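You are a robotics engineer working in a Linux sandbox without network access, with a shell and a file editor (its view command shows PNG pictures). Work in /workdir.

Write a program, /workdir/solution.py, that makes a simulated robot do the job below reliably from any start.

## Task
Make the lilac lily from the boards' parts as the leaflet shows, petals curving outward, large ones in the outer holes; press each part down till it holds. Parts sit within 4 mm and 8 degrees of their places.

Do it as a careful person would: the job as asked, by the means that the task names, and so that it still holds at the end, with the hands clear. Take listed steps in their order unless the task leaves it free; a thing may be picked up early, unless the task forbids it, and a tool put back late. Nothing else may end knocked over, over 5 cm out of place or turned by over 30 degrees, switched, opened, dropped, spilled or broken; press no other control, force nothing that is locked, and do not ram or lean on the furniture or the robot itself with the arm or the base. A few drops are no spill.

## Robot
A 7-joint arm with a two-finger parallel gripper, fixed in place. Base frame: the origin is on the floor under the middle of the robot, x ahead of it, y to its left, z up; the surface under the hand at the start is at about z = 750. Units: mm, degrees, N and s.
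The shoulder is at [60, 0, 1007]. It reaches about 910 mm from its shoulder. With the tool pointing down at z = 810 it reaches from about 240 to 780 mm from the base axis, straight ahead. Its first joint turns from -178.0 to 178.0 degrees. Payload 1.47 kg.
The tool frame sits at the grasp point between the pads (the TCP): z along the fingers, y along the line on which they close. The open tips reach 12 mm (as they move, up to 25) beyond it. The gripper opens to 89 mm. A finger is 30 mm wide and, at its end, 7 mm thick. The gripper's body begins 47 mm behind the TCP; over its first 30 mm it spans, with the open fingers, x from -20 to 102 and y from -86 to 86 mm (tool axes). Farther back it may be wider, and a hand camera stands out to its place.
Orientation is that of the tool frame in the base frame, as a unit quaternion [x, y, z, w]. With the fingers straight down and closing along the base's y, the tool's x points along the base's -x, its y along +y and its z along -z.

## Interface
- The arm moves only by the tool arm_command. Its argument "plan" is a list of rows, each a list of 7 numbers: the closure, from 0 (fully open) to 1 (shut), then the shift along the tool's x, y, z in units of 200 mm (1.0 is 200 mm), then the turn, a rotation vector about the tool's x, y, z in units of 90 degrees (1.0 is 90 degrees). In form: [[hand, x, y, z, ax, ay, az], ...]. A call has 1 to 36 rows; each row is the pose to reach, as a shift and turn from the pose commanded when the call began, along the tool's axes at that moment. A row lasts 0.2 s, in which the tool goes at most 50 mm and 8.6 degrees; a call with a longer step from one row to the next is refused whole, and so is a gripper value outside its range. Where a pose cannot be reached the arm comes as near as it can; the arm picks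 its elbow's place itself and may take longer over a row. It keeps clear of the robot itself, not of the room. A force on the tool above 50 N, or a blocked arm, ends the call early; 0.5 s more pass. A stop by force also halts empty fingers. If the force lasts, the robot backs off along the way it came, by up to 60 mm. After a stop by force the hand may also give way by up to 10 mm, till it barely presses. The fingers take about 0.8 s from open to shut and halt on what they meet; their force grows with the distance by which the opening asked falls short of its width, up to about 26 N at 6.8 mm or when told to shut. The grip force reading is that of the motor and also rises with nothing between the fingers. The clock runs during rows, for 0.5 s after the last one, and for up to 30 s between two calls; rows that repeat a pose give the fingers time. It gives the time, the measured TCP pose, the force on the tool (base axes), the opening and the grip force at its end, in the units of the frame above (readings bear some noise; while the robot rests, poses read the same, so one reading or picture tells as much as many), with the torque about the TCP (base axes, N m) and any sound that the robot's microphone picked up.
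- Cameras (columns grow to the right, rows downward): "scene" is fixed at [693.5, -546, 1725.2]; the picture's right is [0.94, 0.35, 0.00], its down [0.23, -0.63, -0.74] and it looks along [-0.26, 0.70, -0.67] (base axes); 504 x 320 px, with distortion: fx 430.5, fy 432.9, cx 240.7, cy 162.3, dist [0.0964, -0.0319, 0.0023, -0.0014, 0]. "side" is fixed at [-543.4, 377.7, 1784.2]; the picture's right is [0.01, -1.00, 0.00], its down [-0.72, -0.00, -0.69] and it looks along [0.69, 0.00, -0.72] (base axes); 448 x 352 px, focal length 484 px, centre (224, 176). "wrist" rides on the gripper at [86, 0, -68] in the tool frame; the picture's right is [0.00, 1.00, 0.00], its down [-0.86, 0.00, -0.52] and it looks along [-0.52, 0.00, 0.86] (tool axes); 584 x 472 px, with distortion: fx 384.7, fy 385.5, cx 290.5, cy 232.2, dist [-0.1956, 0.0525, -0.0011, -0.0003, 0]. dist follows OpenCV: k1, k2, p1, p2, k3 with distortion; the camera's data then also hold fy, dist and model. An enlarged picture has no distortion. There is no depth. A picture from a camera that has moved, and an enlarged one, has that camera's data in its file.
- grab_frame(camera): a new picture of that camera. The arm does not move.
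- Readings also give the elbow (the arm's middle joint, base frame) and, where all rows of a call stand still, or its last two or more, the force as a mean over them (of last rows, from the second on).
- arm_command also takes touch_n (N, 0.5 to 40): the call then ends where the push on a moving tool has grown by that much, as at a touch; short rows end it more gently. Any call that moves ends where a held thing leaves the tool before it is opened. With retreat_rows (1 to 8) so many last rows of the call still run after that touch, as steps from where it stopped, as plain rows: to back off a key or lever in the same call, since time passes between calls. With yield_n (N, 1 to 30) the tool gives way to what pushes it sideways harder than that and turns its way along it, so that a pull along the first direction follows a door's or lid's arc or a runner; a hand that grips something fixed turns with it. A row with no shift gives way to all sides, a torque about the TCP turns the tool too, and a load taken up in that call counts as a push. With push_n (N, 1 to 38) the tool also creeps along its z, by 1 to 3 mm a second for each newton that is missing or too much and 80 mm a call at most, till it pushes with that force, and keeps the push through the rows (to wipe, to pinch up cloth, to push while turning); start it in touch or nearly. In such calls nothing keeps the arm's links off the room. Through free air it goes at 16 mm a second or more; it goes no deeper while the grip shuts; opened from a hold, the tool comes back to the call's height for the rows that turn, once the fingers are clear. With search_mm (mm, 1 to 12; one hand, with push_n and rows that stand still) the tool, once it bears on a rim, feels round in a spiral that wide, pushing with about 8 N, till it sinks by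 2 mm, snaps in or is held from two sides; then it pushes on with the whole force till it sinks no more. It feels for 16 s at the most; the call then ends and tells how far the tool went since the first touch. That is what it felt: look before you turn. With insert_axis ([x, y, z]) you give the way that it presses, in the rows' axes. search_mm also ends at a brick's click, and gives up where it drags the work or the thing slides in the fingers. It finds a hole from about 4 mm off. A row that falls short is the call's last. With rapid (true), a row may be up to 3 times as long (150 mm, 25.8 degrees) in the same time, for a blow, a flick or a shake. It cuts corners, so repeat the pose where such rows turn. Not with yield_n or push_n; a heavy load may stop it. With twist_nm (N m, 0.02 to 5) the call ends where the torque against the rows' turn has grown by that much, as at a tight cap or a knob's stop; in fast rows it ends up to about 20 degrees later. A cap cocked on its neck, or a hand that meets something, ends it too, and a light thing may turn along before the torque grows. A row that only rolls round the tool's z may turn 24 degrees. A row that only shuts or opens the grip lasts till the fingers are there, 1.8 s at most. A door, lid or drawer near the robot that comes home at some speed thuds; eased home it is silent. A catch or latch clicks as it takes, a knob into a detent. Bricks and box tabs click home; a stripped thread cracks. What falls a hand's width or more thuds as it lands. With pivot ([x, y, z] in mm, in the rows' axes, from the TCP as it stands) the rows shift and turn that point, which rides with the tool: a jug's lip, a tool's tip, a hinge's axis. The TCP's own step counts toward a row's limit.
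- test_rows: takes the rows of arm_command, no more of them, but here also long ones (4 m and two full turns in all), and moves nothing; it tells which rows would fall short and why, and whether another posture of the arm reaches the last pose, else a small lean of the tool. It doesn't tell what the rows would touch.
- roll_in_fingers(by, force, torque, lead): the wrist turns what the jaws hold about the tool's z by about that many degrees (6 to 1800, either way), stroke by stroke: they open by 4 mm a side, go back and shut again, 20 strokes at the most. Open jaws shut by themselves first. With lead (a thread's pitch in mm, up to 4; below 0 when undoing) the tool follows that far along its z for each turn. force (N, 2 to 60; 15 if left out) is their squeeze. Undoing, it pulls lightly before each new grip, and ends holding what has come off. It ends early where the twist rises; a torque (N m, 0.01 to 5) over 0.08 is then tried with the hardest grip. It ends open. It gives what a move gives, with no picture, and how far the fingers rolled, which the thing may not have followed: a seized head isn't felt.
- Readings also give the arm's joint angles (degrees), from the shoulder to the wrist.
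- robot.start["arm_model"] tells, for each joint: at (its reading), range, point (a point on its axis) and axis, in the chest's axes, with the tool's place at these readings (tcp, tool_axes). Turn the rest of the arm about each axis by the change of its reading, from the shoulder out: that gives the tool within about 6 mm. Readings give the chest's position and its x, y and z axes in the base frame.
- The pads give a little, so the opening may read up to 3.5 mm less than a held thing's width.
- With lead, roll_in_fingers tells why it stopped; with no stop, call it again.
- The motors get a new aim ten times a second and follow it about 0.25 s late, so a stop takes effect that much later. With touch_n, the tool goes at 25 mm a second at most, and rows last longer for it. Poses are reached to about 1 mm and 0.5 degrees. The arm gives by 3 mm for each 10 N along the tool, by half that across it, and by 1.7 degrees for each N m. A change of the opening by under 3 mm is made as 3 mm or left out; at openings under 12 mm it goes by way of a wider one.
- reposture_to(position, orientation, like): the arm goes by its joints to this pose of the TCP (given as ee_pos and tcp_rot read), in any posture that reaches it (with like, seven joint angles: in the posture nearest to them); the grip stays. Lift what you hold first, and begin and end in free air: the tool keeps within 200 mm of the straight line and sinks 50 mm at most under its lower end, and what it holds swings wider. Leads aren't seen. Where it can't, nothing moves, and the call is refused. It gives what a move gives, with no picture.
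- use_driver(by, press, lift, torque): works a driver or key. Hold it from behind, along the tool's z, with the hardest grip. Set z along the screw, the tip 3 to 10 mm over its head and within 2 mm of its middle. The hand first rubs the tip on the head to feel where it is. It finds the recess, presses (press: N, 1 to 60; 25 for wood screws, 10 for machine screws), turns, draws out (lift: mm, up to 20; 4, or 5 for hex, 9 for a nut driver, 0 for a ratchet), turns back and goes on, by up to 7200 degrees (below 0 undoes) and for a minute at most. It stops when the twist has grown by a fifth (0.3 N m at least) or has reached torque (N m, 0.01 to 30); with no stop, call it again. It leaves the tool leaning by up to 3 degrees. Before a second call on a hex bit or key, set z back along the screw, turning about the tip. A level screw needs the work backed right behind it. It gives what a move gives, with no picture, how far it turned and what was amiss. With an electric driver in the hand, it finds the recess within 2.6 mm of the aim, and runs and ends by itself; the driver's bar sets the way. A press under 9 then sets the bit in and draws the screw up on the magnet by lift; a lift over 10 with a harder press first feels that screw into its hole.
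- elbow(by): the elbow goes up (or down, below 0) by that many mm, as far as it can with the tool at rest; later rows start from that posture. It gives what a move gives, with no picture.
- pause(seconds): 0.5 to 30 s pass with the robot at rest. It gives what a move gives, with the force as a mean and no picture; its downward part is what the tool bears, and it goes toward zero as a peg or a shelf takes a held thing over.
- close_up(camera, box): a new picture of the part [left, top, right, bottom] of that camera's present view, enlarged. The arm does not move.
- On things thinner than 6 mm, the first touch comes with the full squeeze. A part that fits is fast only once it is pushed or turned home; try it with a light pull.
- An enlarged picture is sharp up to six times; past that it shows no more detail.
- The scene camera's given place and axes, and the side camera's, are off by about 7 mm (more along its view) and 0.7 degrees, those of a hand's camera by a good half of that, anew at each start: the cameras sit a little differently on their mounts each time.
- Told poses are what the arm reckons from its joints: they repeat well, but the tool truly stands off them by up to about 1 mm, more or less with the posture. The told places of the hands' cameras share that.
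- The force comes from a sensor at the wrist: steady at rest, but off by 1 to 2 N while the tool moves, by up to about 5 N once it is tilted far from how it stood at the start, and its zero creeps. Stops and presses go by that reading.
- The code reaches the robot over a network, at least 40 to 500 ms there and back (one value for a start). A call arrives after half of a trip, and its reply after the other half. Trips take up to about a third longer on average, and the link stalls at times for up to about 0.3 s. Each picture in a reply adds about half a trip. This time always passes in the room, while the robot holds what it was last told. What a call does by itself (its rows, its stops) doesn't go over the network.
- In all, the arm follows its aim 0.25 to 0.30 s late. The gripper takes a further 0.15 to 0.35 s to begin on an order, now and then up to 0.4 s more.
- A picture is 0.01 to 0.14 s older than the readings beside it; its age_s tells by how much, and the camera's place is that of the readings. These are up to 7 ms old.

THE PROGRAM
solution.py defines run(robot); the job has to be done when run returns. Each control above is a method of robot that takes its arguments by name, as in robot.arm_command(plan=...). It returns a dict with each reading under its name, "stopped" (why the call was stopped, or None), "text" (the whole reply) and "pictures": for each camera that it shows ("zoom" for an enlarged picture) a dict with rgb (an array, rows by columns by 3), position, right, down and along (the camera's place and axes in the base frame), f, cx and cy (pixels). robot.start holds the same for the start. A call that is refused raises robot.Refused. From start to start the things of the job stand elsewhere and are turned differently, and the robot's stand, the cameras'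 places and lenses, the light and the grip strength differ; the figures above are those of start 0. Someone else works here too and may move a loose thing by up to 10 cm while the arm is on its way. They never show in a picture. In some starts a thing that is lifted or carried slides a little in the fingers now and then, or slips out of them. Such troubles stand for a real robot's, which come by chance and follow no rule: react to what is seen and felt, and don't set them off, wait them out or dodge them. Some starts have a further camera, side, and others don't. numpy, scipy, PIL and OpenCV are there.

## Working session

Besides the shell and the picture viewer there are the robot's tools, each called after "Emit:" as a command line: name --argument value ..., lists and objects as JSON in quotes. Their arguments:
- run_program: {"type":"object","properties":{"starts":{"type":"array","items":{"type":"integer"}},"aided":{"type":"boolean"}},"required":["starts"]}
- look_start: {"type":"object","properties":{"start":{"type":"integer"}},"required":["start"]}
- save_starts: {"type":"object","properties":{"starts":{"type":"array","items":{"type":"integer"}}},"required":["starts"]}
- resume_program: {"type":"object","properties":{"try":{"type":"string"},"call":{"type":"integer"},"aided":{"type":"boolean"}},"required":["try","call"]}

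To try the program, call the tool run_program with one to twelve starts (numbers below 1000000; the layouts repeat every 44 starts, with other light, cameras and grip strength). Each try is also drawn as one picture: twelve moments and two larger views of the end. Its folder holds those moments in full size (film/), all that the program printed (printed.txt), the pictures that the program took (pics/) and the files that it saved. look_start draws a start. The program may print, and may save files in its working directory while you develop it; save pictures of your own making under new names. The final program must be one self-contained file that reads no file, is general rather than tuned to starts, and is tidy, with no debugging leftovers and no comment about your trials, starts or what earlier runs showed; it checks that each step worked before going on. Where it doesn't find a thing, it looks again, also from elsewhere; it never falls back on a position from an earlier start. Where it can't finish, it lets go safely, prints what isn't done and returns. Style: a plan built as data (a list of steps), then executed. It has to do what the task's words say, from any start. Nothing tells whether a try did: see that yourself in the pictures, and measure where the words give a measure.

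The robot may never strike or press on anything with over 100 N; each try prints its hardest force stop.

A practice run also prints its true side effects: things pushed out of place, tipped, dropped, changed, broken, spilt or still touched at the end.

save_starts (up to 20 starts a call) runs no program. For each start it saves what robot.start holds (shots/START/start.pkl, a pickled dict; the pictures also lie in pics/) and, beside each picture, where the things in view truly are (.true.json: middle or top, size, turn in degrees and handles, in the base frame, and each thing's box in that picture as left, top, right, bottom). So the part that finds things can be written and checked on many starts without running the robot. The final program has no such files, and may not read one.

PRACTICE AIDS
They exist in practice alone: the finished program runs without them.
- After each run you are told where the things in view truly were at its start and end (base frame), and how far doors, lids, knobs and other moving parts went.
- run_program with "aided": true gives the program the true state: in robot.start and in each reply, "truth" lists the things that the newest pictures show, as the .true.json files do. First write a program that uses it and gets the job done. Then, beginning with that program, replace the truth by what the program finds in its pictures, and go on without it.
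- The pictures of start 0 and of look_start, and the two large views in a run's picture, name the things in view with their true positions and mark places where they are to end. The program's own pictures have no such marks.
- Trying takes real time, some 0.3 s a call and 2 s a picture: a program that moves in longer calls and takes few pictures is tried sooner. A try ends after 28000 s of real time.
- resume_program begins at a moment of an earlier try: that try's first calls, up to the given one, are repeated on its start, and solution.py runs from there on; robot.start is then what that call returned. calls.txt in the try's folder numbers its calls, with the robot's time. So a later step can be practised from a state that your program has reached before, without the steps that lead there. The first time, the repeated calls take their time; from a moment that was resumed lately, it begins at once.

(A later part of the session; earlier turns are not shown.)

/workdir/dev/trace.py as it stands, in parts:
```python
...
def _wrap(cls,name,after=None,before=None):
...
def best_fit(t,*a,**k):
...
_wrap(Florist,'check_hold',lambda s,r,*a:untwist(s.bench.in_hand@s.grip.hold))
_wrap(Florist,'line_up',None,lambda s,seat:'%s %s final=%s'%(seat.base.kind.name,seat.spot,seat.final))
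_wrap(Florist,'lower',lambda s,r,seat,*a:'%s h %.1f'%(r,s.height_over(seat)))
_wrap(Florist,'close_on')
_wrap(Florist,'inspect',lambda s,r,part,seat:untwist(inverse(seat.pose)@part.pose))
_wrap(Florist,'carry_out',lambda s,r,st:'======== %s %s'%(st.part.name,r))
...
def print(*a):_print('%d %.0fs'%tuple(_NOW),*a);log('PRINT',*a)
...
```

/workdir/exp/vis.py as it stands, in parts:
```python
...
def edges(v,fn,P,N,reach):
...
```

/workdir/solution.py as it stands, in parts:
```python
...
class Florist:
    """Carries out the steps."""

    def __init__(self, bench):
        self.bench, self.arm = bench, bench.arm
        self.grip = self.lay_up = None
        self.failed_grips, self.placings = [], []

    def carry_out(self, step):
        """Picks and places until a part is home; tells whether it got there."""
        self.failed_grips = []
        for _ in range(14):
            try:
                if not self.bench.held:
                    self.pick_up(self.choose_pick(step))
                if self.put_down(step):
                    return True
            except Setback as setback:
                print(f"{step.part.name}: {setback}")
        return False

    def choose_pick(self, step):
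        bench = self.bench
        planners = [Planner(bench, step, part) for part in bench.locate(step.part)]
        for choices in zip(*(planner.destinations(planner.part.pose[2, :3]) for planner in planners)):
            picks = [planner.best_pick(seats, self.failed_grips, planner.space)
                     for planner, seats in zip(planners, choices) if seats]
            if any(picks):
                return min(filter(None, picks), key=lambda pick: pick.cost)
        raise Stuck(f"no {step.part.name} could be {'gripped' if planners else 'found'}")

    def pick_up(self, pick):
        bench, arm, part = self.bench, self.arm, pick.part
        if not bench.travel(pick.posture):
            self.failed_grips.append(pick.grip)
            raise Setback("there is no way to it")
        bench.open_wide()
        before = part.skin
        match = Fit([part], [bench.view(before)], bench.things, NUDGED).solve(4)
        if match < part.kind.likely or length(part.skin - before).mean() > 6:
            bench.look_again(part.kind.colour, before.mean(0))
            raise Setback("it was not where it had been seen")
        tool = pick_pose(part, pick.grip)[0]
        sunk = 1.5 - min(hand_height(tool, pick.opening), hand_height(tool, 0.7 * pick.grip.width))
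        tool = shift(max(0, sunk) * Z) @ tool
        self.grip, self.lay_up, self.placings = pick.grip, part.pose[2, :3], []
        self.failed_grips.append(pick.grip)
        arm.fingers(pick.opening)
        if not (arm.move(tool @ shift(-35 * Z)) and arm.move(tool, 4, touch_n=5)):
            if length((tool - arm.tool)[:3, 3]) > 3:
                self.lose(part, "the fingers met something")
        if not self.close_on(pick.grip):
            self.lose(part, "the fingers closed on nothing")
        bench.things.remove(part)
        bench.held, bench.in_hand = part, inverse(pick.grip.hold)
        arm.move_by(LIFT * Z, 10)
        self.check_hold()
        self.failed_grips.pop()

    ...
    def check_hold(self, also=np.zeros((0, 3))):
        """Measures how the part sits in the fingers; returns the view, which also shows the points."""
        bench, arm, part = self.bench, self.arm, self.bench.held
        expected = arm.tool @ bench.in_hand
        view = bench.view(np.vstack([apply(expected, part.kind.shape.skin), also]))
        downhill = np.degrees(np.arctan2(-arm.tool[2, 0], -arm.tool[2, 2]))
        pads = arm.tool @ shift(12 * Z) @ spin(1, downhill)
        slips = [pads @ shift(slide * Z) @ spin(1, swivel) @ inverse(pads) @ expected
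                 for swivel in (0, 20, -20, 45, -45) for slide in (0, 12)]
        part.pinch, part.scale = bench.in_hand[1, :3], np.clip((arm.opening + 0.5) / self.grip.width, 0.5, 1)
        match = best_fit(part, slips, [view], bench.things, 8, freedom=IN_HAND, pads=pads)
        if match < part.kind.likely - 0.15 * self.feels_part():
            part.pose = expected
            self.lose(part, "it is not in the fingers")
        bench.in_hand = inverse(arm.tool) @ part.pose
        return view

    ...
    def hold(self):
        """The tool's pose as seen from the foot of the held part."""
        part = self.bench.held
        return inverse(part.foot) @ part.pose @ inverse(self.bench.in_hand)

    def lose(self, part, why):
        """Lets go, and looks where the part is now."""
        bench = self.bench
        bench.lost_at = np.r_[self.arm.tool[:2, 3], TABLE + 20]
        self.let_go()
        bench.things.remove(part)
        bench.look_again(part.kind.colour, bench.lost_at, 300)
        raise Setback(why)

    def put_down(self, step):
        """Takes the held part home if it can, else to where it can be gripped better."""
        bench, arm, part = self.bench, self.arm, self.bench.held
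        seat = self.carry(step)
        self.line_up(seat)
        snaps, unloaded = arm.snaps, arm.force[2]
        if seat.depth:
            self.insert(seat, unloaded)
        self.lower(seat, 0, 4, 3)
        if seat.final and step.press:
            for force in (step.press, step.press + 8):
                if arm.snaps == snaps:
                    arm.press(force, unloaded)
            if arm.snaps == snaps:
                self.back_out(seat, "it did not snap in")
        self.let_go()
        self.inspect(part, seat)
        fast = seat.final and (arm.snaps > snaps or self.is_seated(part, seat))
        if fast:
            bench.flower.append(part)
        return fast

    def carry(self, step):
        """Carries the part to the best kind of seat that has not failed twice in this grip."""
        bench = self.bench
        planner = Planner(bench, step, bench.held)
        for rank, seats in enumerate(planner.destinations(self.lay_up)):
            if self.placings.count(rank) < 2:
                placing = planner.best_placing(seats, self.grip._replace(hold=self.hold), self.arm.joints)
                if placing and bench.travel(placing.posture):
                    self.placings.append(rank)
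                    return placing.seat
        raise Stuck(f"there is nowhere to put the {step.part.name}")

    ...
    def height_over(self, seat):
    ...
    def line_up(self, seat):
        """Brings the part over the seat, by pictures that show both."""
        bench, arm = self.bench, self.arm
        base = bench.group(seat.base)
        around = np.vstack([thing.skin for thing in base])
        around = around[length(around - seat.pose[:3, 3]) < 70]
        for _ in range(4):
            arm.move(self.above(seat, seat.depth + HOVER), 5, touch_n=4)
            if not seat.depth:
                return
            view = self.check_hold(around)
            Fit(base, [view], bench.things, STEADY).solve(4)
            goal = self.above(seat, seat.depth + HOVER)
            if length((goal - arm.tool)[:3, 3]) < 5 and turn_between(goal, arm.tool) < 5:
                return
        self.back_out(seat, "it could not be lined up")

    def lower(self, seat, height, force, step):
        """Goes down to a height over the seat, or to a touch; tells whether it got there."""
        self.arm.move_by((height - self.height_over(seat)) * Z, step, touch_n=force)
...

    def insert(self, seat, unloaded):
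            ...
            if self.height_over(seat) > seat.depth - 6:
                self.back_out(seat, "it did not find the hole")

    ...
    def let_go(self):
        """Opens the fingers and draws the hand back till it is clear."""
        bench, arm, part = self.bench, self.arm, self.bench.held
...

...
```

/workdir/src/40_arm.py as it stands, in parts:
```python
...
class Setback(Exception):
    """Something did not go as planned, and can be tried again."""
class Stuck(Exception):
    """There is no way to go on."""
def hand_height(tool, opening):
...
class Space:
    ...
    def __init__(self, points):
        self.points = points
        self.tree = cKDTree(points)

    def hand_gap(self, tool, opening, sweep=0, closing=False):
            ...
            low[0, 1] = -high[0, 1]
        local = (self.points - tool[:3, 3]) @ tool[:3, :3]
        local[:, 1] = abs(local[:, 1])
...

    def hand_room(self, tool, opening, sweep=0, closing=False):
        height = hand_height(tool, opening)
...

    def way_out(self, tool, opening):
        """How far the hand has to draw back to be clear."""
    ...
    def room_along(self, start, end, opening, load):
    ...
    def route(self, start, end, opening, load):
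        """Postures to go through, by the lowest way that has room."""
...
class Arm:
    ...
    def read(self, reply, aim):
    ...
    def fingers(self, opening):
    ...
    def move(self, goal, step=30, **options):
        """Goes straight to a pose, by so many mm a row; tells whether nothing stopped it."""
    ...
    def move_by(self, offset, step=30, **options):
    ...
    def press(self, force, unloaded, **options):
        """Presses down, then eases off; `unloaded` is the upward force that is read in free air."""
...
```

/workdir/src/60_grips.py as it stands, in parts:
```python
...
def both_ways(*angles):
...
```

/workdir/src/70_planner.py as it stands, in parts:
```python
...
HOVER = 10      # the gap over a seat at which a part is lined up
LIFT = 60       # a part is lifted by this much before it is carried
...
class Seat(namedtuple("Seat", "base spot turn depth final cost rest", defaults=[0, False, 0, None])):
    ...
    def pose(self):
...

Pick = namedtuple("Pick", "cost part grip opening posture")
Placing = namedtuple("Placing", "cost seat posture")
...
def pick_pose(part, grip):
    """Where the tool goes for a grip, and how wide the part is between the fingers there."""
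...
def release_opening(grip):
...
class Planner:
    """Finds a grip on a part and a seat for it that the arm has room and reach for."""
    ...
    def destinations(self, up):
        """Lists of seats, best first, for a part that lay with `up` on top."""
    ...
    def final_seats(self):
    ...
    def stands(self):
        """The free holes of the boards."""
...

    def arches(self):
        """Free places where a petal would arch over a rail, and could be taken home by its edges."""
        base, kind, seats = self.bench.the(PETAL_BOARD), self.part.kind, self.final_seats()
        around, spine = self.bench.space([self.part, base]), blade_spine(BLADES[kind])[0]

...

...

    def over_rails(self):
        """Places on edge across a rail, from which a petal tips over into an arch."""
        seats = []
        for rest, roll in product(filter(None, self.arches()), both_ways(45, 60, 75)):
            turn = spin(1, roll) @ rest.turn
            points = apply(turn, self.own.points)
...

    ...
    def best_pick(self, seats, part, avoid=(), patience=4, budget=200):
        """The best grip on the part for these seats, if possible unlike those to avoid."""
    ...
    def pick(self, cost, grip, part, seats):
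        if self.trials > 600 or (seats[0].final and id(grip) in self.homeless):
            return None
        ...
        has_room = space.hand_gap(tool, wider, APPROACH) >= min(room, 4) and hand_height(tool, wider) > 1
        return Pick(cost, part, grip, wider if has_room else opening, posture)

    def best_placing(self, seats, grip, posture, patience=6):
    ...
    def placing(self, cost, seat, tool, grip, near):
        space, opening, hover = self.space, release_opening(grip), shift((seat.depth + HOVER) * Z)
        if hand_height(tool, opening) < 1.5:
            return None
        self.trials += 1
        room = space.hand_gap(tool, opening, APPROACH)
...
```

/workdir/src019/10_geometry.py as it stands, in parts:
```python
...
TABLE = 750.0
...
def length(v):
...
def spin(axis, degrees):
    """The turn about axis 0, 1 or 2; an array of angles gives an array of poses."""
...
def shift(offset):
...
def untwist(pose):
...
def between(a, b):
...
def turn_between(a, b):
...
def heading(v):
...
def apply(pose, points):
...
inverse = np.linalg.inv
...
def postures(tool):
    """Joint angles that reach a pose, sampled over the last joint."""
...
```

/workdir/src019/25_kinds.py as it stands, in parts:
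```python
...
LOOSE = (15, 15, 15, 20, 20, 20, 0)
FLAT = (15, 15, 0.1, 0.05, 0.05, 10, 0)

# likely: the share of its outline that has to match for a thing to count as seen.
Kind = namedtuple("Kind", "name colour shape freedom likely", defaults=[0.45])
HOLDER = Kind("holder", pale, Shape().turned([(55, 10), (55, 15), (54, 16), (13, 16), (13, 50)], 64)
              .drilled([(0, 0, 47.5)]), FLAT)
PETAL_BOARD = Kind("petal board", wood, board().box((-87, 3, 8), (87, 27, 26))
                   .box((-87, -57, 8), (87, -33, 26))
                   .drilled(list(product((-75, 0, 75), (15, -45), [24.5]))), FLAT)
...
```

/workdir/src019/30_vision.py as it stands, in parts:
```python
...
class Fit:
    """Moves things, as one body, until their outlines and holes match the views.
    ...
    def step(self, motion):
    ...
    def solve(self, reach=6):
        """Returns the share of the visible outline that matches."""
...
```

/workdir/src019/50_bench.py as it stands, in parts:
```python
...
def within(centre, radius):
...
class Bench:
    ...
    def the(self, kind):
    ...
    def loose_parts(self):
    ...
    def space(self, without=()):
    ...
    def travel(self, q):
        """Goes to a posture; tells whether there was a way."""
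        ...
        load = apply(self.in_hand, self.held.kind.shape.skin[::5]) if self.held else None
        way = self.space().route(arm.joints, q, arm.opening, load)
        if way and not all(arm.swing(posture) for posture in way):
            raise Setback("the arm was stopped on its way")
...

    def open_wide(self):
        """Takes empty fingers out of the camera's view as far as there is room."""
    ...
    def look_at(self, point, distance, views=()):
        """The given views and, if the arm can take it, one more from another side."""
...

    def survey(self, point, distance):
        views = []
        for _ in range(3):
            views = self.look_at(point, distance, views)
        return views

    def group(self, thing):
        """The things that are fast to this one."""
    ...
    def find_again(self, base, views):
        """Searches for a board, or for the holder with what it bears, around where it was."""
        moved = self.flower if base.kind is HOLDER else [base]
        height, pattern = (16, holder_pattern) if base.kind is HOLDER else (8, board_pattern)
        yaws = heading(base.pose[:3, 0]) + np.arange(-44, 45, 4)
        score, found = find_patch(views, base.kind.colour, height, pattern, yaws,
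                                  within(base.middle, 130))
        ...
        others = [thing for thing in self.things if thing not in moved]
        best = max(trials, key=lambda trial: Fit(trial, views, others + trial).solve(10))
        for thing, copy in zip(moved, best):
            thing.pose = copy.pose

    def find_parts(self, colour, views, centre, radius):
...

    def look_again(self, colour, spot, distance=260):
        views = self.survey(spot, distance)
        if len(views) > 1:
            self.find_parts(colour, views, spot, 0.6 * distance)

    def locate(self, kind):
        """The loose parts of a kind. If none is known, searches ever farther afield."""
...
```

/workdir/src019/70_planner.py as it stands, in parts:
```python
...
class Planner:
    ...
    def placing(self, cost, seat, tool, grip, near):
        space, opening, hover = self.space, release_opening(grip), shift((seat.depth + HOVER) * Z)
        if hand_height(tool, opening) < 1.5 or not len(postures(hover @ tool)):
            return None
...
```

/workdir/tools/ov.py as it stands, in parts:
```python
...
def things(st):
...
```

```bash
cd /workdir && python - <<'E'
p='/workdir/src/70_planner.py';s=open(p).read()
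s=s.replace('''    def arches(self):
        """Free places where a petal would arch over a rail, and could be taken home by its edges."""
        base, kind, seats = self.bench.the(PETAL_BOARD), self.part.kind, self.final_seats()
''','''    def arches(self, seats):
        """Free places where a petal would arch over a rail, and could be taken on to the seats."""
        base, kind = self.bench.the(PETAL_BOARD), self.part.kind
''')
s=s.replace('''        seats = []
        for rest, roll in product(filter(None, self.arches()), both_ways(45, 60, 75)):
''','''        seats, rests = [], []
        for onward in (self.final_seats(), self.stands()):
            rests = rests or [*filter(None, self.arches(onward) if onward else [])]
        for rest, roll in product(rests, both_ways(45, 60, 75)):
''')
s=s.replace("        if self.trials > 600 or (seats[0].final and id(grip) in self.homeless):","        if id(grip) in self.homeless if seats[0].final else self.trials > 600:")
s=s.replace("        if hand_height(tool, opening) < 1.5:\n            return None\n        self.trials","        if hand_height(tool, opening) < 1.5 or not len(postures(shift(20 * Z) @ hover @ tool)):\n            return None\n        self.trials")
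s=s.replace("not len(postures(shift(20 * Z) @ hover @ tool))","not len(postures(hover @ tool))")
s=s.replace('"cost part grip opening posture")','"cost part grip opening posture seat")').replace("wider if has_room else opening, posture)","wider if has_room else opening, posture, placing.seat)")
open(p,'w').write(s)

p='/workdir/src/40_arm.py';s=open(p).read()
a=s.index("        local = (self.points - tool");b=s.index("    def hand_room")
s=s[:a]+'''        x, y, z = tool[:3, :3].T @ self.columns - (tool[:3, 3] @ tool[:3, :3])[:, None]
        y = abs(y)
        near = (z < 45) & (y < 115) & (abs(x) < np.where(z < -22, 140, 35))
        gaps = [np.maximum(low[:, k, None] - v[near], v[near] - high[:, k, None])
                for k, v in enumerate((x, y, z))]
        return (np.maximum(np.maximum(*gaps[:2]), gaps[2]) - margin[:, None]).min(initial=20)

'''+s[b:]
s=s.replace("        self.points = points\n","        self.points, self.columns = points, points.T.copy()\n")
open(p,'w').write(s)

p='/workdir/src/50_bench.py';s=open(p).read()
s=s.replace('''        way = self.space().route(arm.joints, q, arm.opening, load)
        if way and''','''        space = self.space()
        way = space.route(arm.joints, q, arm.opening, load)
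        if not way and space.room_along(arm.joints, arm.joints, arm.opening, load) < 15:
            arm.move_by(50 * Z, 5, touch_n=6)
            way = space.route(arm.joints, q, arm.opening, load)
        if way and''')
s=s.replace('''    def survey(self, point, distance):
        views = []
        for _ in range(3):
''','''    def survey(self, point, distance, views=()):
        for _ in range(3 - len(views)):
''')
s=s.replace('''    def look_again(self, colour, spot, distance=260):
        views = self.survey(spot, distance)
        if len(views) > 1:
''','''    def look_again(self, colour, spot, distance=260, views=()):
        views = self.survey(spot, distance, views)
        if len(views) > 1:
            for base in self.things[:3]:
                if within(spot, 130)(base.skin).mean() > 0.3:
                    self.find_again(base, views)
''')
s=s.replace('''        moved = self.flower if base.kind is HOLDER else [base]
''','''        moved = self.flower if base.kind is HOLDER else [base]
        if Fit(moved, views, self.things, SETTLED).solve(4) > 0.6:
            return
''')
s=s.replace('''        best = max(trials, key=lambda trial: Fit(trial, views, others + trial).solve(10))
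        for thing, copy in zip(moved, best):
            thing.pose = copy.pose
''','''        matches = [Fit(trial, views, others + trial).solve(10) for trial in trials]
        if max(matches) > base.kind.likely:
            for thing, copy in zip(moved, trials[np.argmax(matches)]):
                thing.pose = copy.pose
''')
open(p,'w').write(s)
p='/workdir/src/25_kinds.py';s=open(p).read()
s=s.replace('''FLAT = (15, 15, 0.1, 0.05, 0.05, 10, 0)
''','''FLAT = (15, 15, 0.1, 0.05, 0.05, 10, 0)
SETTLED = (0.3, 0.3, 0.2, 0.02, 0.02, 0.5, 0)
NUDGED = (1, 1, 1, 3, 3, 3, 0)
IN_HAND = (1, 0.7, 4, 3, 4, 3, 0.1)
''')
open(p,'w').write(s)
E
cat > src/80_hands.py <<'E'


# ---------------------------------------------------------------- doing it

class Florist:
    """Carries out the steps."""

    def __init__(self, bench):
        self.bench, self.arm = bench, bench.arm
        self.grip = self.lay_up = None
        self.measured = False
        self.failed_grips, self.placings = [], []

    def carry_out(self, step):
        """Picks and places until a part is home; tells whether it got there."""
        self.failed_grips = []
        for _ in range(24):
            try:
                if not self.bench.held:
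                    self.pick_up(self.choose_pick(step))
                if self.put_down(step):
                    return True
            except Setback as setback:
                print(f"{step.part.name}: {setback}")
        return False

    def choose_pick(self, step):
        bench = self.bench
        planners = [Planner(bench, step, part) for part in bench.locate(step.part)]
        for choices in zip(*(planner.destinations(planner.part.pose[2, :3]) for planner in planners)):
            picks = [planner.best_pick(seats, planner.part, self.failed_grips)
                     for planner, seats in zip(planners, choices) if seats]
            if any(picks):
                return min(filter(None, picks), key=lambda pick: pick.cost)
        raise Stuck(f"no {step.part.name} could be {'gripped' if planners else 'found'}")

    def pick_up(self, pick):
        bench, arm, part = self.bench, self.arm, pick.part
        if not bench.travel(pick.posture):
            self.failed_grips.append(pick.grip)
            raise Setback("there is no way to it")
        bench.open_wide()
        before = part.skin
        match = Fit([part], [bench.view(before)], bench.things, NUDGED).solve(4)
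        if match < part.kind.likely or length(part.skin - before).mean() > 6:
            bench.look_again(part.kind.colour, before.mean(0))
            raise Setback("it was not where it had been seen")
        tool = pick_pose(part, pick.grip)[0]
        sunk = 1.5 - min(hand_height(tool, pick.opening), hand_height(tool, 0.7 * pick.grip.width))
        tool = shift(max(0, sunk) * Z) @ tool
        self.grip, self.lay_up, self.placings = pick.grip, part.pose[2, :3], []
        self.failed_grips.append(pick.grip)
        arm.fingers(pick.opening)
        if not (arm.move(tool @ shift(-35 * Z)) and arm.move(tool, 4, touch_n=5)):
            if length((tool - arm.tool)[:3, 3]) > 3:
                self.lose(part, "the fingers met something")
        arm.fingers(pick.grip.shut)
        if pick.grip.rolls and not self.feels_part():
            arm.fingers(pick.grip.shut - 3.2)
        bench.things.remove(part)
        bench.held, bench.in_hand = part, inverse(pick.grip.hold)
        self.measured = bool(pick.seat.depth)
        for _ in range(2):
            if arm.move(shift(LIFT * Z) @ tool, 10):
                break
        self.check_hold()
        self.failed_grips.pop()

    def feels_part(self):
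        return self.arm.opening > 1.5 and self.arm.squeeze > 0.35

    def check_hold(self, also=np.zeros((0, 3))):
        """Makes sure that the part is in the fingers. If it is bound for a hole, measures how it
        sits there, and returns the view, which also shows the given points."""
        bench, arm, part = self.bench, self.arm, self.bench.held
        if self.measured:
            expected = arm.tool @ bench.in_hand
            view = bench.view(np.vstack([apply(expected, part.kind.shape.skin), also]))
            if self.fit_in_hand(view, expected) > part.kind.likely - 0.1 * self.feels_part():
                bench.in_hand = inverse(arm.tool) @ part.pose
                return view
            part.pose, self.measured = expected, False
            if self.feels_part():
                raise Setback("it sits askew in the fingers")
        if not self.feels_part():
            self.lose(part, "it is not in the fingers")
        return None

    def fit_in_hand(self, view, expected):
        """The part is squashed between the pads, and may have slid down or swivelled there."""
        bench, arm, part = self.bench, self.arm, self.bench.held
        downhill = np.degrees(np.arctan2(-arm.tool[2, 0], -arm.tool[2, 2]))
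        pads = arm.tool @ shift(12 * Z) @ spin(1, downhill)
        slips = [pads @ shift(slide * Z) @ spin(1, swivel) @ inverse(pads) @ expected
                 for swivel in (0, 20, -20, 45, -45) for slide in (0, 12)]
        if part.scale == 1:
            part.pinch = bench.in_hand[1, :3]
            part.scale = np.clip(arm.opening / (self.grip.width + 2 * self.grip.rolls), 0.48, 1)
        return best_fit(part, slips, [view], bench.things, 8, freedom=IN_HAND, pads=pads)

    @property
    def hold(self):
        """The tool's pose as seen from the foot of the held part."""
        part = self.bench.held
        return inverse(part.foot) @ part.pose @ inverse(self.bench.in_hand)

    def lose(self, part, why):
        """Lets go, and looks where the part is now."""
        bench = self.bench
        bench.lost_at = np.r_[self.arm.tool[:2, 3], TABLE + 20]
        self.let_go()
        bench.things.remove(part)
        bench.look_again(part.kind.colour, bench.lost_at, 300)
        raise Setback(why)

    def put_down(self, step):
        """Takes the held part home if it can, else to where it can be gripped better."""
        bench, arm, part = self.bench, self.arm, self.bench.held
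        seat = self.carry(step)
        self.line_up(seat)
        snaps, unloaded = arm.snaps, arm.force[2]
        if seat.depth:
            self.insert(seat, unloaded)
        self.lower(seat, 0, 4, 3)
        pressed = seat.final and step.press > 0
        if pressed:
            self.press_home(seat, step.press, snaps, unloaded)
        self.let_go()
        if self.inspect(part, seat, pressed) and seat.final:
            bench.flower.append(part)
        return part in bench.flower

    def carry(self, step):
        """Carries the part to the best kind of seat that has not failed too often in this grip."""
        bench = self.bench
        planner = Planner(bench, step, bench.held)
        for rank, seats in enumerate(planner.destinations(self.lay_up)):
            if seats and self.placings.count(rank) < 3 and (self.measured or not seats[0].depth):
                placing = planner.best_placing(seats, self.grip._replace(hold=self.hold), self.arm.joints)
                try:
                    if placing and bench.travel(placing.posture):
                        self.placings.append(rank)
                        return placing.seat
                except Setback:
                    self.check_hold()
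                    raise
        raise Stuck(f"there is nowhere to put the {step.part.name}")

    def above(self, seat, height):
        return shift(height * Z) @ seat.pose @ self.hold

    def foot_offset(self, seat):
        return (self.arm.tool @ inverse(self.hold) - seat.pose)[:3, 3]

    def line_up(self, seat):
        """Brings the part over the seat, by pictures that show both."""
        bench, arm = self.bench, self.arm
        base = bench.group(seat.base)
        around = np.vstack([thing.skin for thing in base])
        around = around[length(around - seat.pose[:3, 3]) < 70]
        for _ in range(4):
            arm.move(self.above(seat, seat.depth + HOVER), 5, touch_n=4)
            view = self.check_hold(around)
            if not seat.depth:
                return
            Fit(base, [view], bench.things, SETTLED).solve(4)
            goal = self.above(seat, seat.depth + HOVER)
            if length((goal - arm.tool)[:3, 3]) < 5 and turn_between(goal, arm.tool) < 5:
                return
        self.back_out(seat, "it could not be lined up")

    def lower(self, seat, height, force, step):
        """Goes down to a height over the seat, or to a touch; tells whether it got there."""
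        self.arm.move_by((height - self.foot_offset(seat)[2]) * Z, step, touch_n=force)
        return self.foot_offset(seat)[2] < height + 2

    def insert(self, seat, unloaded):
        """Starts the part on its way in, feeling for the hole if need be, and looks that it is in."""
        arm = self.arm
        arm.move(self.above(seat, seat.depth + 4), 10)
        if not self.lower(seat, seat.depth - 9, 3, 1.5):
            arm.press(6, unloaded, search_mm=4)
        snaps, in_hand = arm.snaps, self.bench.in_hand
        self.check_hold()
        offset = self.foot_offset(seat)
        if offset[2] > seat.depth - 4 or length(offset[:2]) > 6:
            self.back_out(seat, "it did not find the hole")

    def press_home(self, seat, force, snaps, unloaded):
        """Presses till the part snaps in; if nothing is heard, tries it with a light pull."""
        arm = self.arm
        for more in (0, 8):
            if arm.snaps == snaps:
                arm.press(force + more, unloaded)
        pressed = arm.tool
        if arm.snaps == snaps:
            if arm.move_by(8 * Z, 1, touch_n=5):
                self.back_out(seat, "it did not snap in")
            arm.move(pressed, 3)

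    def back_out(self, seat, why):
        self.arm.move_by((seat.depth + HOVER + 20 - self.foot_offset(seat)[2]) * Z, 10)
        raise Setback(why)

    def let_go(self):
        """Opens the fingers and draws the hand back till it is clear."""
        bench, arm, part = self.bench, self.arm, self.bench.held
        if part:
            part.pose, part.scale = arm.tool @ inverse(self.hold), 1.0
            bench.things.append(part)
            bench.held = None
        arm.fingers(max(arm.asked, release_opening(self.grip)))
        arm.move(arm.aim @ shift(-bench.space().way_out(arm.tool, arm.opening) * Z), 12)

    def inspect(self, part, seat, pressed):
        """Looks where a part has ended up that was let go on a seat; tells whether it sits there."""
        bench, rest = self.bench, (seat.rest or seat).pose
        spot, released = apply(rest, part.kind.shape.middle), part.pose
        bench.open_wide()
        views = bench.look_at(spot, 230, [bench.view()])
        Fit(bench.group(seat.base), views, bench.things, SETTLED).solve(3)
        poses = [rest, released] + [rest @ spin(2, yaw) for yaw in range(20, 360, 20) if seat.depth]
        if best_fit(part, poses, views, bench.things) < part.kind.likely + 0.2:
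            if pressed:
                part.pose = rest
            else:
                bench.things.remove(part)
                bench.lost_at = spot
                bench.look_again(part.kind.colour, spot, 300, views)
                found = [other for other in bench.loose_parts() if other.kind is part.kind
                         and length(other.middle - spot) < 10]
                if not found:
                    return False
                part.pose, bench.things[bench.things.index(found[0])] = found[0].pose, part
        return length((part.pose - rest)[:3, 3]) < 4 and between(part.pose[:3, 2], Z) < 8


E
python - <<'E'
p='/workdir/dev/trace.py';s=open(p).read()
s=s.replace("s.height_over(seat)","s.foot_offset(seat)[2]").replace("_wrap(Florist,'close_on')\n","_wrap(Florist,'insert',lambda s,r,seat,*a:s.foot_offset(seat))\n")
s=s.replace("lambda s,r,part,seat:untwist(inverse(seat.pose)@part.pose)","lambda s,r,part,seat,*a:'%s %s up %s'%(r,untwist(inverse((seat.rest or seat).pose)@part.pose),100*part.pose[2,:3])")
s=s.replace("'%s %s final=%s'%(seat.base.kind.name,seat.spot,seat.final)","'%s %s final=%s up %s yaw %.0f'%(seat.base.kind.name,seat.spot,seat.final,100*seat.turn[2,:3],heading((seat.rest or seat).turn[:3,0]))")
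open(p,'w').write(s)
E
tools/build.sh 1300; export OMP_NUM_THREADS=1; timeout 100 python dev/plantest.py 0 | cut -c1-200; (timeout 1500 python dev/plantest.py 4 6 7 10 13 > /tmp/a.txt 2>&1 &  timeout 1500 python dev/plantest.py 17 19 23 24 28 > /tmp/b.txt 2>&1 &) 
```

```text
1826 solution.py
== 0 holder at 527
large | rail[60. 15.]180 c49 g7 w8 tilt 16>11 room 6,7 1.3s | HOME c35 g14 w37 tilt 42>0 room 4,20 0.2s
large | rail[60. 15.]0 c47 g7 w9 tilt 9>12 room 6,6 0.7s | HOME c37 g6 w37 tilt 9>45 room 4,6 0.2s
large | rail[60. 15.]0 c74 g16 w8 tilt 9>20 room 2,6 0.4s | HOME c41 g6 w37 tilt 9>45 room 4,6 0.1s
small | rail[ 0. 15.]180 c63 g7 w9 tilt 3>1 room 3,9 1.7s | HOME c48 g14 w27 tilt 39>30 room 2,5 0.2s
small | rail[ 0. 15.]180 c77 g2 w10 tilt 3>6 room 11,4 1.6s | HOME c60 g15 w27 tilt 39>30 room 2,4 0.1s
small | rail[ 0. 15.]180 c89 g2 w9 tilt 1>6 room 20,4 0.7s | HOME c62 g15 w27 tilt 54>15 room 2,5 0.1s
```

Emit:
run_program --starts '[0,23,10,24]' --aided true

```text
start 0: the program crashed; ended at 40 s after 26 calls; force stops 0; side effects: lily stem is still touched; picture: runs/020_start0/film.png
truly, at the start (base frame, mm): iron stem holder middle [392.0, 353.0, 775.0], turned 10.0 degrees; green leaf pair middle [661.0, 179.0, 770.0], turned -79.0 degrees; large lily petal middle [148.0, 611.0, 763.0], turned -64.0 degrees; large lily petal middle [79.0, 557.0, 759.0], turned 66.0 degrees; large lily petal middle [300.0, 513.0, 758.0], turned -118.0 degrees; small lily petal middle [158.0, 395.0, 753.0], turned -142.0 degrees; small lily petal middle [200.0, 594.0, 761.0], turned -110.0 degrees; small lily petal middle [109.0, 461.0, 755.0], turned 50.0 degrees; taped lily stem middle [545.0, 290.0, 828.0], turned -52.0 degrees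; green lily calyx middle [444.0, 171.0, 769.0], turned 51.0 degrees; white lily stamen bunch middle [584.0, 122.0, 811.0], turned -52.0 degrees; petal board middle [187.0, 521.0, 763.0], turned -42.0 degrees; stem board middle [572.0, 201.0, 768.0], turned -52.0 degrees; lily leaflet middle [526.0, 679.0, 926.0], turned -44.0 degrees
truly, at the end (base frame, mm): iron stem holder middle [392.0, 353.0, 775.0], turned 10.0 degrees; green leaf pair middle [661.0, 179.0, 770.0], turned -79.0 degrees; large lily petal middle [148.0, 611.0, 763.0], turned -64.0 degrees; large lily petal middle [79.0, 557.0, 759.0], turned 66.0 degrees; large lily petal middle [300.0, 513.0, 758.0], turned -118.0 degrees; small lily petal middle [158.0, 395.0, 753.0], turned -142.0 degrees; small lily petal middle [200.0, 594.0, 761.0], turned -110.0 degrees; small lily petal middle [109.0, 461.0, 755.0], turned 50.0 degrees; taped lily stem middle [545.0, 290.0, 888.0], turned -52.0 degrees; green lily calyx middle [444.0, 171.0, 769.0], turned 51.0 degrees; white lily stamen bunch middle [584.0, 122.0, 811.0], turned -52.0 degrees; stem board middle [572.0, 201.0, 768.0], turned -52.0 degrees; tan rubber band middle [814.0, 248.0, 751.0]; white stamen bunch middle [831.0, 299.0, 757.0], turned -45.0 degrees; green pipe cleaner middle [818.0, 420.0, 753.0]; small lilac petal middle [818.0, 377.0, 763.0], turned -45.0 degrees
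truly, parts that move: glue gun trigger turns from 0 (shut) to 22 (open) degrees: -0 at the start, -0 to -0 on the way, -0 at the end
Traceback (most recent call last):
  File "solution.py", line 1825, in run
    try:_run(_SPY[0])
        ~~~~^^^^^^^^^
  File "solution.py", line 1734, in run
    while remaining and florist.carry_out(remaining[0]):
                        ~~~~~~~~~~~~~~~~~^^^^^^^^^^^^^^
  File "solution.py", line 1791, in g
    t=_time.process_time();r=f(self,*a,**k);t=_time.process_time()-t
                             ~^^^^^^^^^^^^^
  File "solution.py", line 1487, in carry_out
    if self.put_down(step):
       ~~~~~~~~~~~~~^^^^^^
  File "solution.py", line 1585, in put_down
    seat = self.carry(step)
  File "solution.py", line 1605, in carry
    placing = planner.best_placing(seats, self.grip._replace(hold=self.hold), self.arm.joints)
  File "solution.py", line 1442, in best_placing
    return cheapest(options, lambda *option: self.placing(*option, grip, posture), patience)
  File "solution.py", line 963, in cheapest
    passed += filter(None, [judge(*option)])
                            ~~~~~^^^^^^^^^
  File "solution.py", line 1442, in <lambda>
    return cheapest(options, lambda *option: self.placing(*option, grip, posture), patience)
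                                             ~~~~~~~~~~~~^^^^^^^^^^^^^^^^^^^^^^^^
  File "solution.py", line 1448, in placing
    self.trials += 1
    ^^^^^^^^^^^
AttributeError: 'Planner' object has no attribute 'trials'

start 23: the program crashed; ended at 42 s after 26 calls; force stops 0; side effects: lily stem is still touched; picture: runs/020_start23/film.png
truly, at the start (base frame, mm): iron stem holder middle [429.0, -143.0, 775.0], turned 35.0 degrees; green leaf pair middle [463.0, -503.0, 760.0], turned -9.0 degrees; large lily petal middle [233.0, 183.0, 757.0], turned 167.0 degrees; large lily petal middle [424.0, 194.0, 763.0], turned -1.0 degrees; large lily petal middle [414.0, 31.0, 760.0], turned 29.0 degrees; small lily petal middle [260.0, 285.0, 753.0], turned -151.0 degrees; small lily petal middle [391.0, 64.0, 778.0], turned -99.0 degrees; small lily petal middle [267.0, 25.0, 759.0], turned -94.0 degrees; taped lily stem middle [422.0, -279.0, 828.0], turned -83.0 degrees; green lily calyx middle [291.0, -334.0, 769.0], turned -81.0 degrees; white lily stamen bunch middle [367.0, -443.0, 811.0], turned -83.0 degrees; petal board middle [365.0, 118.0, 763.0], turned -86.0 degrees; lily leaflet middle [705.0, -2.0, 926.0], turned -88.0 degrees; stem board middle [399.0, -369.0, 768.0], turned -83.0 degrees
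truly, at the end (base frame, mm): iron stem holder middle [429.0, -143.0, 775.0], turned 35.0 degrees; green leaf pair middle [463.0, -503.0, 760.0], turned -9.0 degrees; large lily petal middle [233.0, 183.0, 757.0], turned 167.0 degrees; large lily petal middle [424.0, 194.0, 763.0], turned -1.0 degrees; large lily petal middle [414.0, 31.0, 760.0], turned 29.0 degrees; small lily petal middle [260.0, 285.0, 753.0], turned -151.0 degrees; small lily petal middle [391.0, 64.0, 778.0], turned -99.0 degrees; small lily petal middle [267.0, 25.0, 759.0], turned -94.0 degrees; taped lily stem middle [422.0, -279.0, 888.0], turned -83.0 degrees; green lily calyx middle [291.0, -334.0, 769.0], turned -81.0 degrees; white lily stamen bunch middle [367.0, -443.0, 811.0], turned -83.0 degrees; stem board middle [399.0, -369.0, 768.0], turned -83.0 degrees; tan rubber band middle [601.0, -501.0, 751.0]; white stamen bunch middle [649.0, -477.0, 757.0], turned -90.0 degrees; green pipe cleaner middle [726.0, -382.0, 753.0]; small lilac petal middle [695.0, -412.0, 763.0], turned -90.0 degrees
truly, parts that move: glue gun switch turns from -12 (shut) to 12 (open) degrees: 12 at the start, 12 to 12 on the way, 12 at the end
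Traceback (most recent call last):
  File "solution.py", line 1825, in run
    try:_run(_SPY[0])
        ~~~~^^^^^^^^^
  File "solution.py", line 1734, in run
    while remaining and florist.carry_out(remaining[0]):
                        ~~~~~~~~~~~~~~~~~^^^^^^^^^^^^^^
  File "solution.py", line 1791, in g
    t=_time.process_time();r=f(self,*a,**k);t=_time.process_time()-t
                             ~^^^^^^^^^^^^^
  File "solution.py", line 1487, in carry_out
    if self.put_down(step):
       ~~~~~~~~~~~~~^^^^^^
  File "solution.py", line 1585, in put_down
    seat = self.carry(step)
  File "solution.py", line 1605, in carry
    placing = planner.best_placing(seats, self.grip._replace(hold=self.hold), self.arm.joints)
  File "solution.py", line 1442, in best_placing
    return cheapest(options, lambda *option: self.placing(*option, grip, posture), patience)
  File "solution.py", line 963, in cheapest
    passed += filter(None, [judge(*option)])
                            ~~~~~^^^^^^^^^
  File "solution.py", line 1442, in <lambda>
    return cheapest(options, lambda *option: self.placing(*option, grip, posture), patience)
                                             ~~~~~~~~~~~~^^^^^^^^^^^^^^^^^^^^^^^^
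  File "solution.py", line 1448, in placing
    self.trials += 1
    ^^^^^^^^^^^
AttributeError: 'Planner' object has no attribute 'trials'

start 10: the program crashed; ended at 57 s after 26 calls; force stops 0; side effects: lily stem is still touched; picture: runs/020_start10/film.png
truly, at the start (base frame, mm): iron stem holder middle [528.0, -27.0, 775.0], turned -157.0 degrees; green leaf pair middle [386.0, -431.0, 762.0], turned -168.0 degrees; large lily petal middle [486.0, 374.0, 757.0], turned 139.0 degrees; large lily petal middle [348.0, 269.0, 770.0], turned 10.0 degrees; large lily petal middle [414.0, 212.0, 765.0], turned -43.0 degrees; small lily petal middle [326.0, 391.0, 758.0], turned -85.0 degrees; small lily petal middle [282.0, 195.0, 755.0], turned -1.0 degrees; small lily petal middle [333.0, 72.0, 753.0], turned -96.0 degrees; taped lily stem middle [468.0, -158.0, 828.0], turned -87.0 degrees; green lily calyx middle [367.0, -114.0, 769.0], turned 172.0 degrees; white lily stamen bunch middle [402.0, -318.0, 811.0], turned -87.0 degrees; stem board middle [439.0, -246.0, 768.0], turned -87.0 degrees; lily leaflet middle [773.0, 98.0, 926.0], turned -88.0 degrees; lilac pipe cleaner middle [812.0, -114.0, 778.0]; tan rubber band middle [651.0, -401.0, 751.0]; lilac pipe cleaner middle [812.0, -111.0, 768.0]
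truly, at the end (base frame, mm): iron stem holder middle [528.0, -27.0, 775.0], turned -157.0 degrees; green leaf pair middle [386.0, -431.0, 762.0], turned -168.0 degrees; large lily petal middle [486.0, 374.0, 757.0], turned 139.0 degrees; large lily petal middle [348.0, 269.0, 770.0], turned 10.0 degrees; large lily petal middle [414.0, 212.0, 765.0], turned -43.0 degrees; small lily petal middle [326.0, 391.0, 758.0], turned -85.0 degrees; small lily petal middle [282.0, 195.0, 755.0], turned -1.0 degrees; small lily petal middle [333.0, 72.0, 753.0], turned -96.0 degrees; taped lily stem middle [469.0, -157.0, 888.0], turned -87.0 degrees; green lily calyx middle [368.0, -112.0, 769.0], turned 174.0 degrees; white lily stamen bunch middle [402.0, -318.0, 811.0], turned -87.0 degrees; stem board middle [439.0, -245.0, 768.0], turned -87.0 degrees; tan rubber band middle [651.0, -401.0, 751.0]; white stamen bunch middle [699.0, -377.0, 757.0], turned -90.0 degrees; green pipe cleaner middle [776.0, -282.0, 753.0]; lilac pipe cleaner middle [812.0, -114.0, 778.0]
Traceback (most recent call last):
  File "solution.py", line 1825, in run
    try:_run(_SPY[0])
        ~~~~^^^^^^^^^
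  File "solution.py", line 1734, in run
    while remaining and florist.carry_out(remaining[0]):
                        ~~~~~~~~~~~~~~~~~^^^^^^^^^^^^^^
  File "solution.py", line 1791, in g
    t=_time.process_time();r=f(self,*a,**k);t=_time.process_time()-t
                             ~^^^^^^^^^^^^^
  File "solution.py", line 1487, in carry_out
    if self.put_down(step):
       ~~~~~~~~~~~~~^^^^^^
  File "solution.py", line 1585, in put_down
    seat = self.carry(step)
  File "solution.py", line 1605, in carry
    placing = planner.best_placing(seats, self.grip._replace(hold=self.hold), self.arm.joints)
  File "solution.py", line 1442, in best_placing
    return cheapest(options, lambda *option: self.placing(*option, grip, posture), patience)
  File "solution.py", line 963, in cheapest
    passed += filter(None, [judge(*option)])
                            ~~~~~^^^^^^^^^
  File "solution.py", line 1442, in <lambda>
    return cheapest(options, lambda *option: self.placing(*option, grip, posture), patience)
                                             ~~~~~~~~~~~~^^^^^^^^^^^^^^^^^^^^^^^^
  File "solution.py", line 1448, in placing
    self.trials += 1
    ^^^^^^^^^^^
AttributeError: 'Planner' object has no attribute 'trials'

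start 24: the program crashed; ended at 53 s after 26 calls; force stops 0; side effects: lily stem is still touched; picture: runs/020_start24/film.png
truly, at the start (base frame, mm): iron stem holder middle [511.0, 370.0, 775.0], turned -87.0 degrees; green leaf pair middle [649.0, 221.0, 762.0], turned -34.0 degrees; large lily petal middle [185.0, 545.0, 796.0], turned -44.0 degrees; large lily petal middle [239.0, 493.0, 796.0], turned -44.0 degrees; large lily petal middle [425.0, 484.0, 757.0], turned 118.0 degrees; small lily petal middle [87.0, 501.0, 753.0], turned 147.0 degrees; small lily petal middle [277.0, 412.0, 802.0], turned -27.0 degrees; small lily petal middle [193.0, 335.0, 770.0], turned 82.0 degrees; taped lily stem middle [560.0, 237.0, 828.0], turned -45.0 degrees; green lily calyx middle [757.0, 113.0, 769.0], turned -151.0 degrees; white lily stamen bunch middle [619.0, 74.0, 811.0], turned -45.0 degrees; stem board middle [597.0, 152.0, 768.0], turned -45.0 degrees; petal board middle [206.0, 458.0, 763.0], turned -44.0 degrees; lily leaflet middle [569.0, 638.0, 926.0], turned -44.0 degrees
truly, at the end (base frame, mm): iron stem holder middle [511.0, 370.0, 775.0], turned -87.0 degrees; green leaf pair middle [649.0, 221.0, 762.0], turned -34.0 degrees; large lily petal middle [185.0, 545.0, 796.0], turned -44.0 degrees; large lily petal middle [239.0, 493.0, 796.0], turned -44.0 degrees; large lily petal middle [425.0, 484.0, 757.0], turned 118.0 degrees; small lily petal middle [87.0, 501.0, 753.0], turned 147.0 degrees; small lily petal middle [277.0, 412.0, 802.0], turned -27.0 degrees; small lily petal middle [193.0, 335.0, 770.0], turned 82.0 degrees; taped lily stem middle [560.0, 236.0, 888.0], turned -45.0 degrees; green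 lily calyx middle [757.0, 113.0, 769.0], turned -151.0 degrees; white lily stamen bunch middle [618.0, 74.0, 811.0], turned -45.0 degrees; stem board middle [597.0, 152.0, 768.0], turned -45.0 degrees; tan rubber band middle [850.0, 213.0, 751.0]; white stamen bunch middle [867.0, 263.0, 757.0], turned -45.0 degrees; green pipe cleaner middle [854.0, 385.0, 753.0]; small lilac petal middle [853.0, 342.0, 763.0], turned -45.0 degrees
truly, parts that move: glue gun trigger turns from 0 (shut) to 22 (open) degrees: -0 at the start, -0 to -0 on the way, -0 at the end
Traceback (most recent call last):
  File "solution.py", line 1825, in run
    try:_run(_SPY[0])
        ~~~~^^^^^^^^^
  File "solution.py", line 1734, in run
    while remaining and florist.carry_out(remaining[0]):
                        ~~~~~~~~~~~~~~~~~^^^^^^^^^^^^^^
  File "solution.py", line 1791, in g
    t=_time.process_time();r=f(self,*a,**k);t=_time.process_time()-t
                             ~^^^^^^^^^^^^^
  File "solution.py", line 1487, in carry_out
    if self.put_down(step):
       ~~~~~~~~~~~~~^^^^^^
  File "solution.py", line 1585, in put_down
    seat = self.carry(step)
  File "solution.py", line 1605, in carry
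    placing = planner.best_placing(seats, self.grip._replace(hold=self.hold), self.arm.joints)
  File "solution.py", line 1442, in best_placing
    return cheapest(options, lambda *option: self.placing(*option, grip, posture), patience)
  File "solution.py", line 963, in cheapest
    passed += filter(None, [judge(*option)])
                            ~~~~~^^^^^^^^^
  File "solution.py", line 1442, in <lambda>
    return cheapest(options, lambda *option: self.placing(*option, grip, posture), patience)
                                             ~~~~~~~~~~~~^^^^^^^^^^^^^^^^^^^^^^^^
  File "solution.py", line 1448, in placing
    self.trials += 1
    ^^^^^^^^^^^
AttributeError: 'Planner' object has no attribute 'trials'
```

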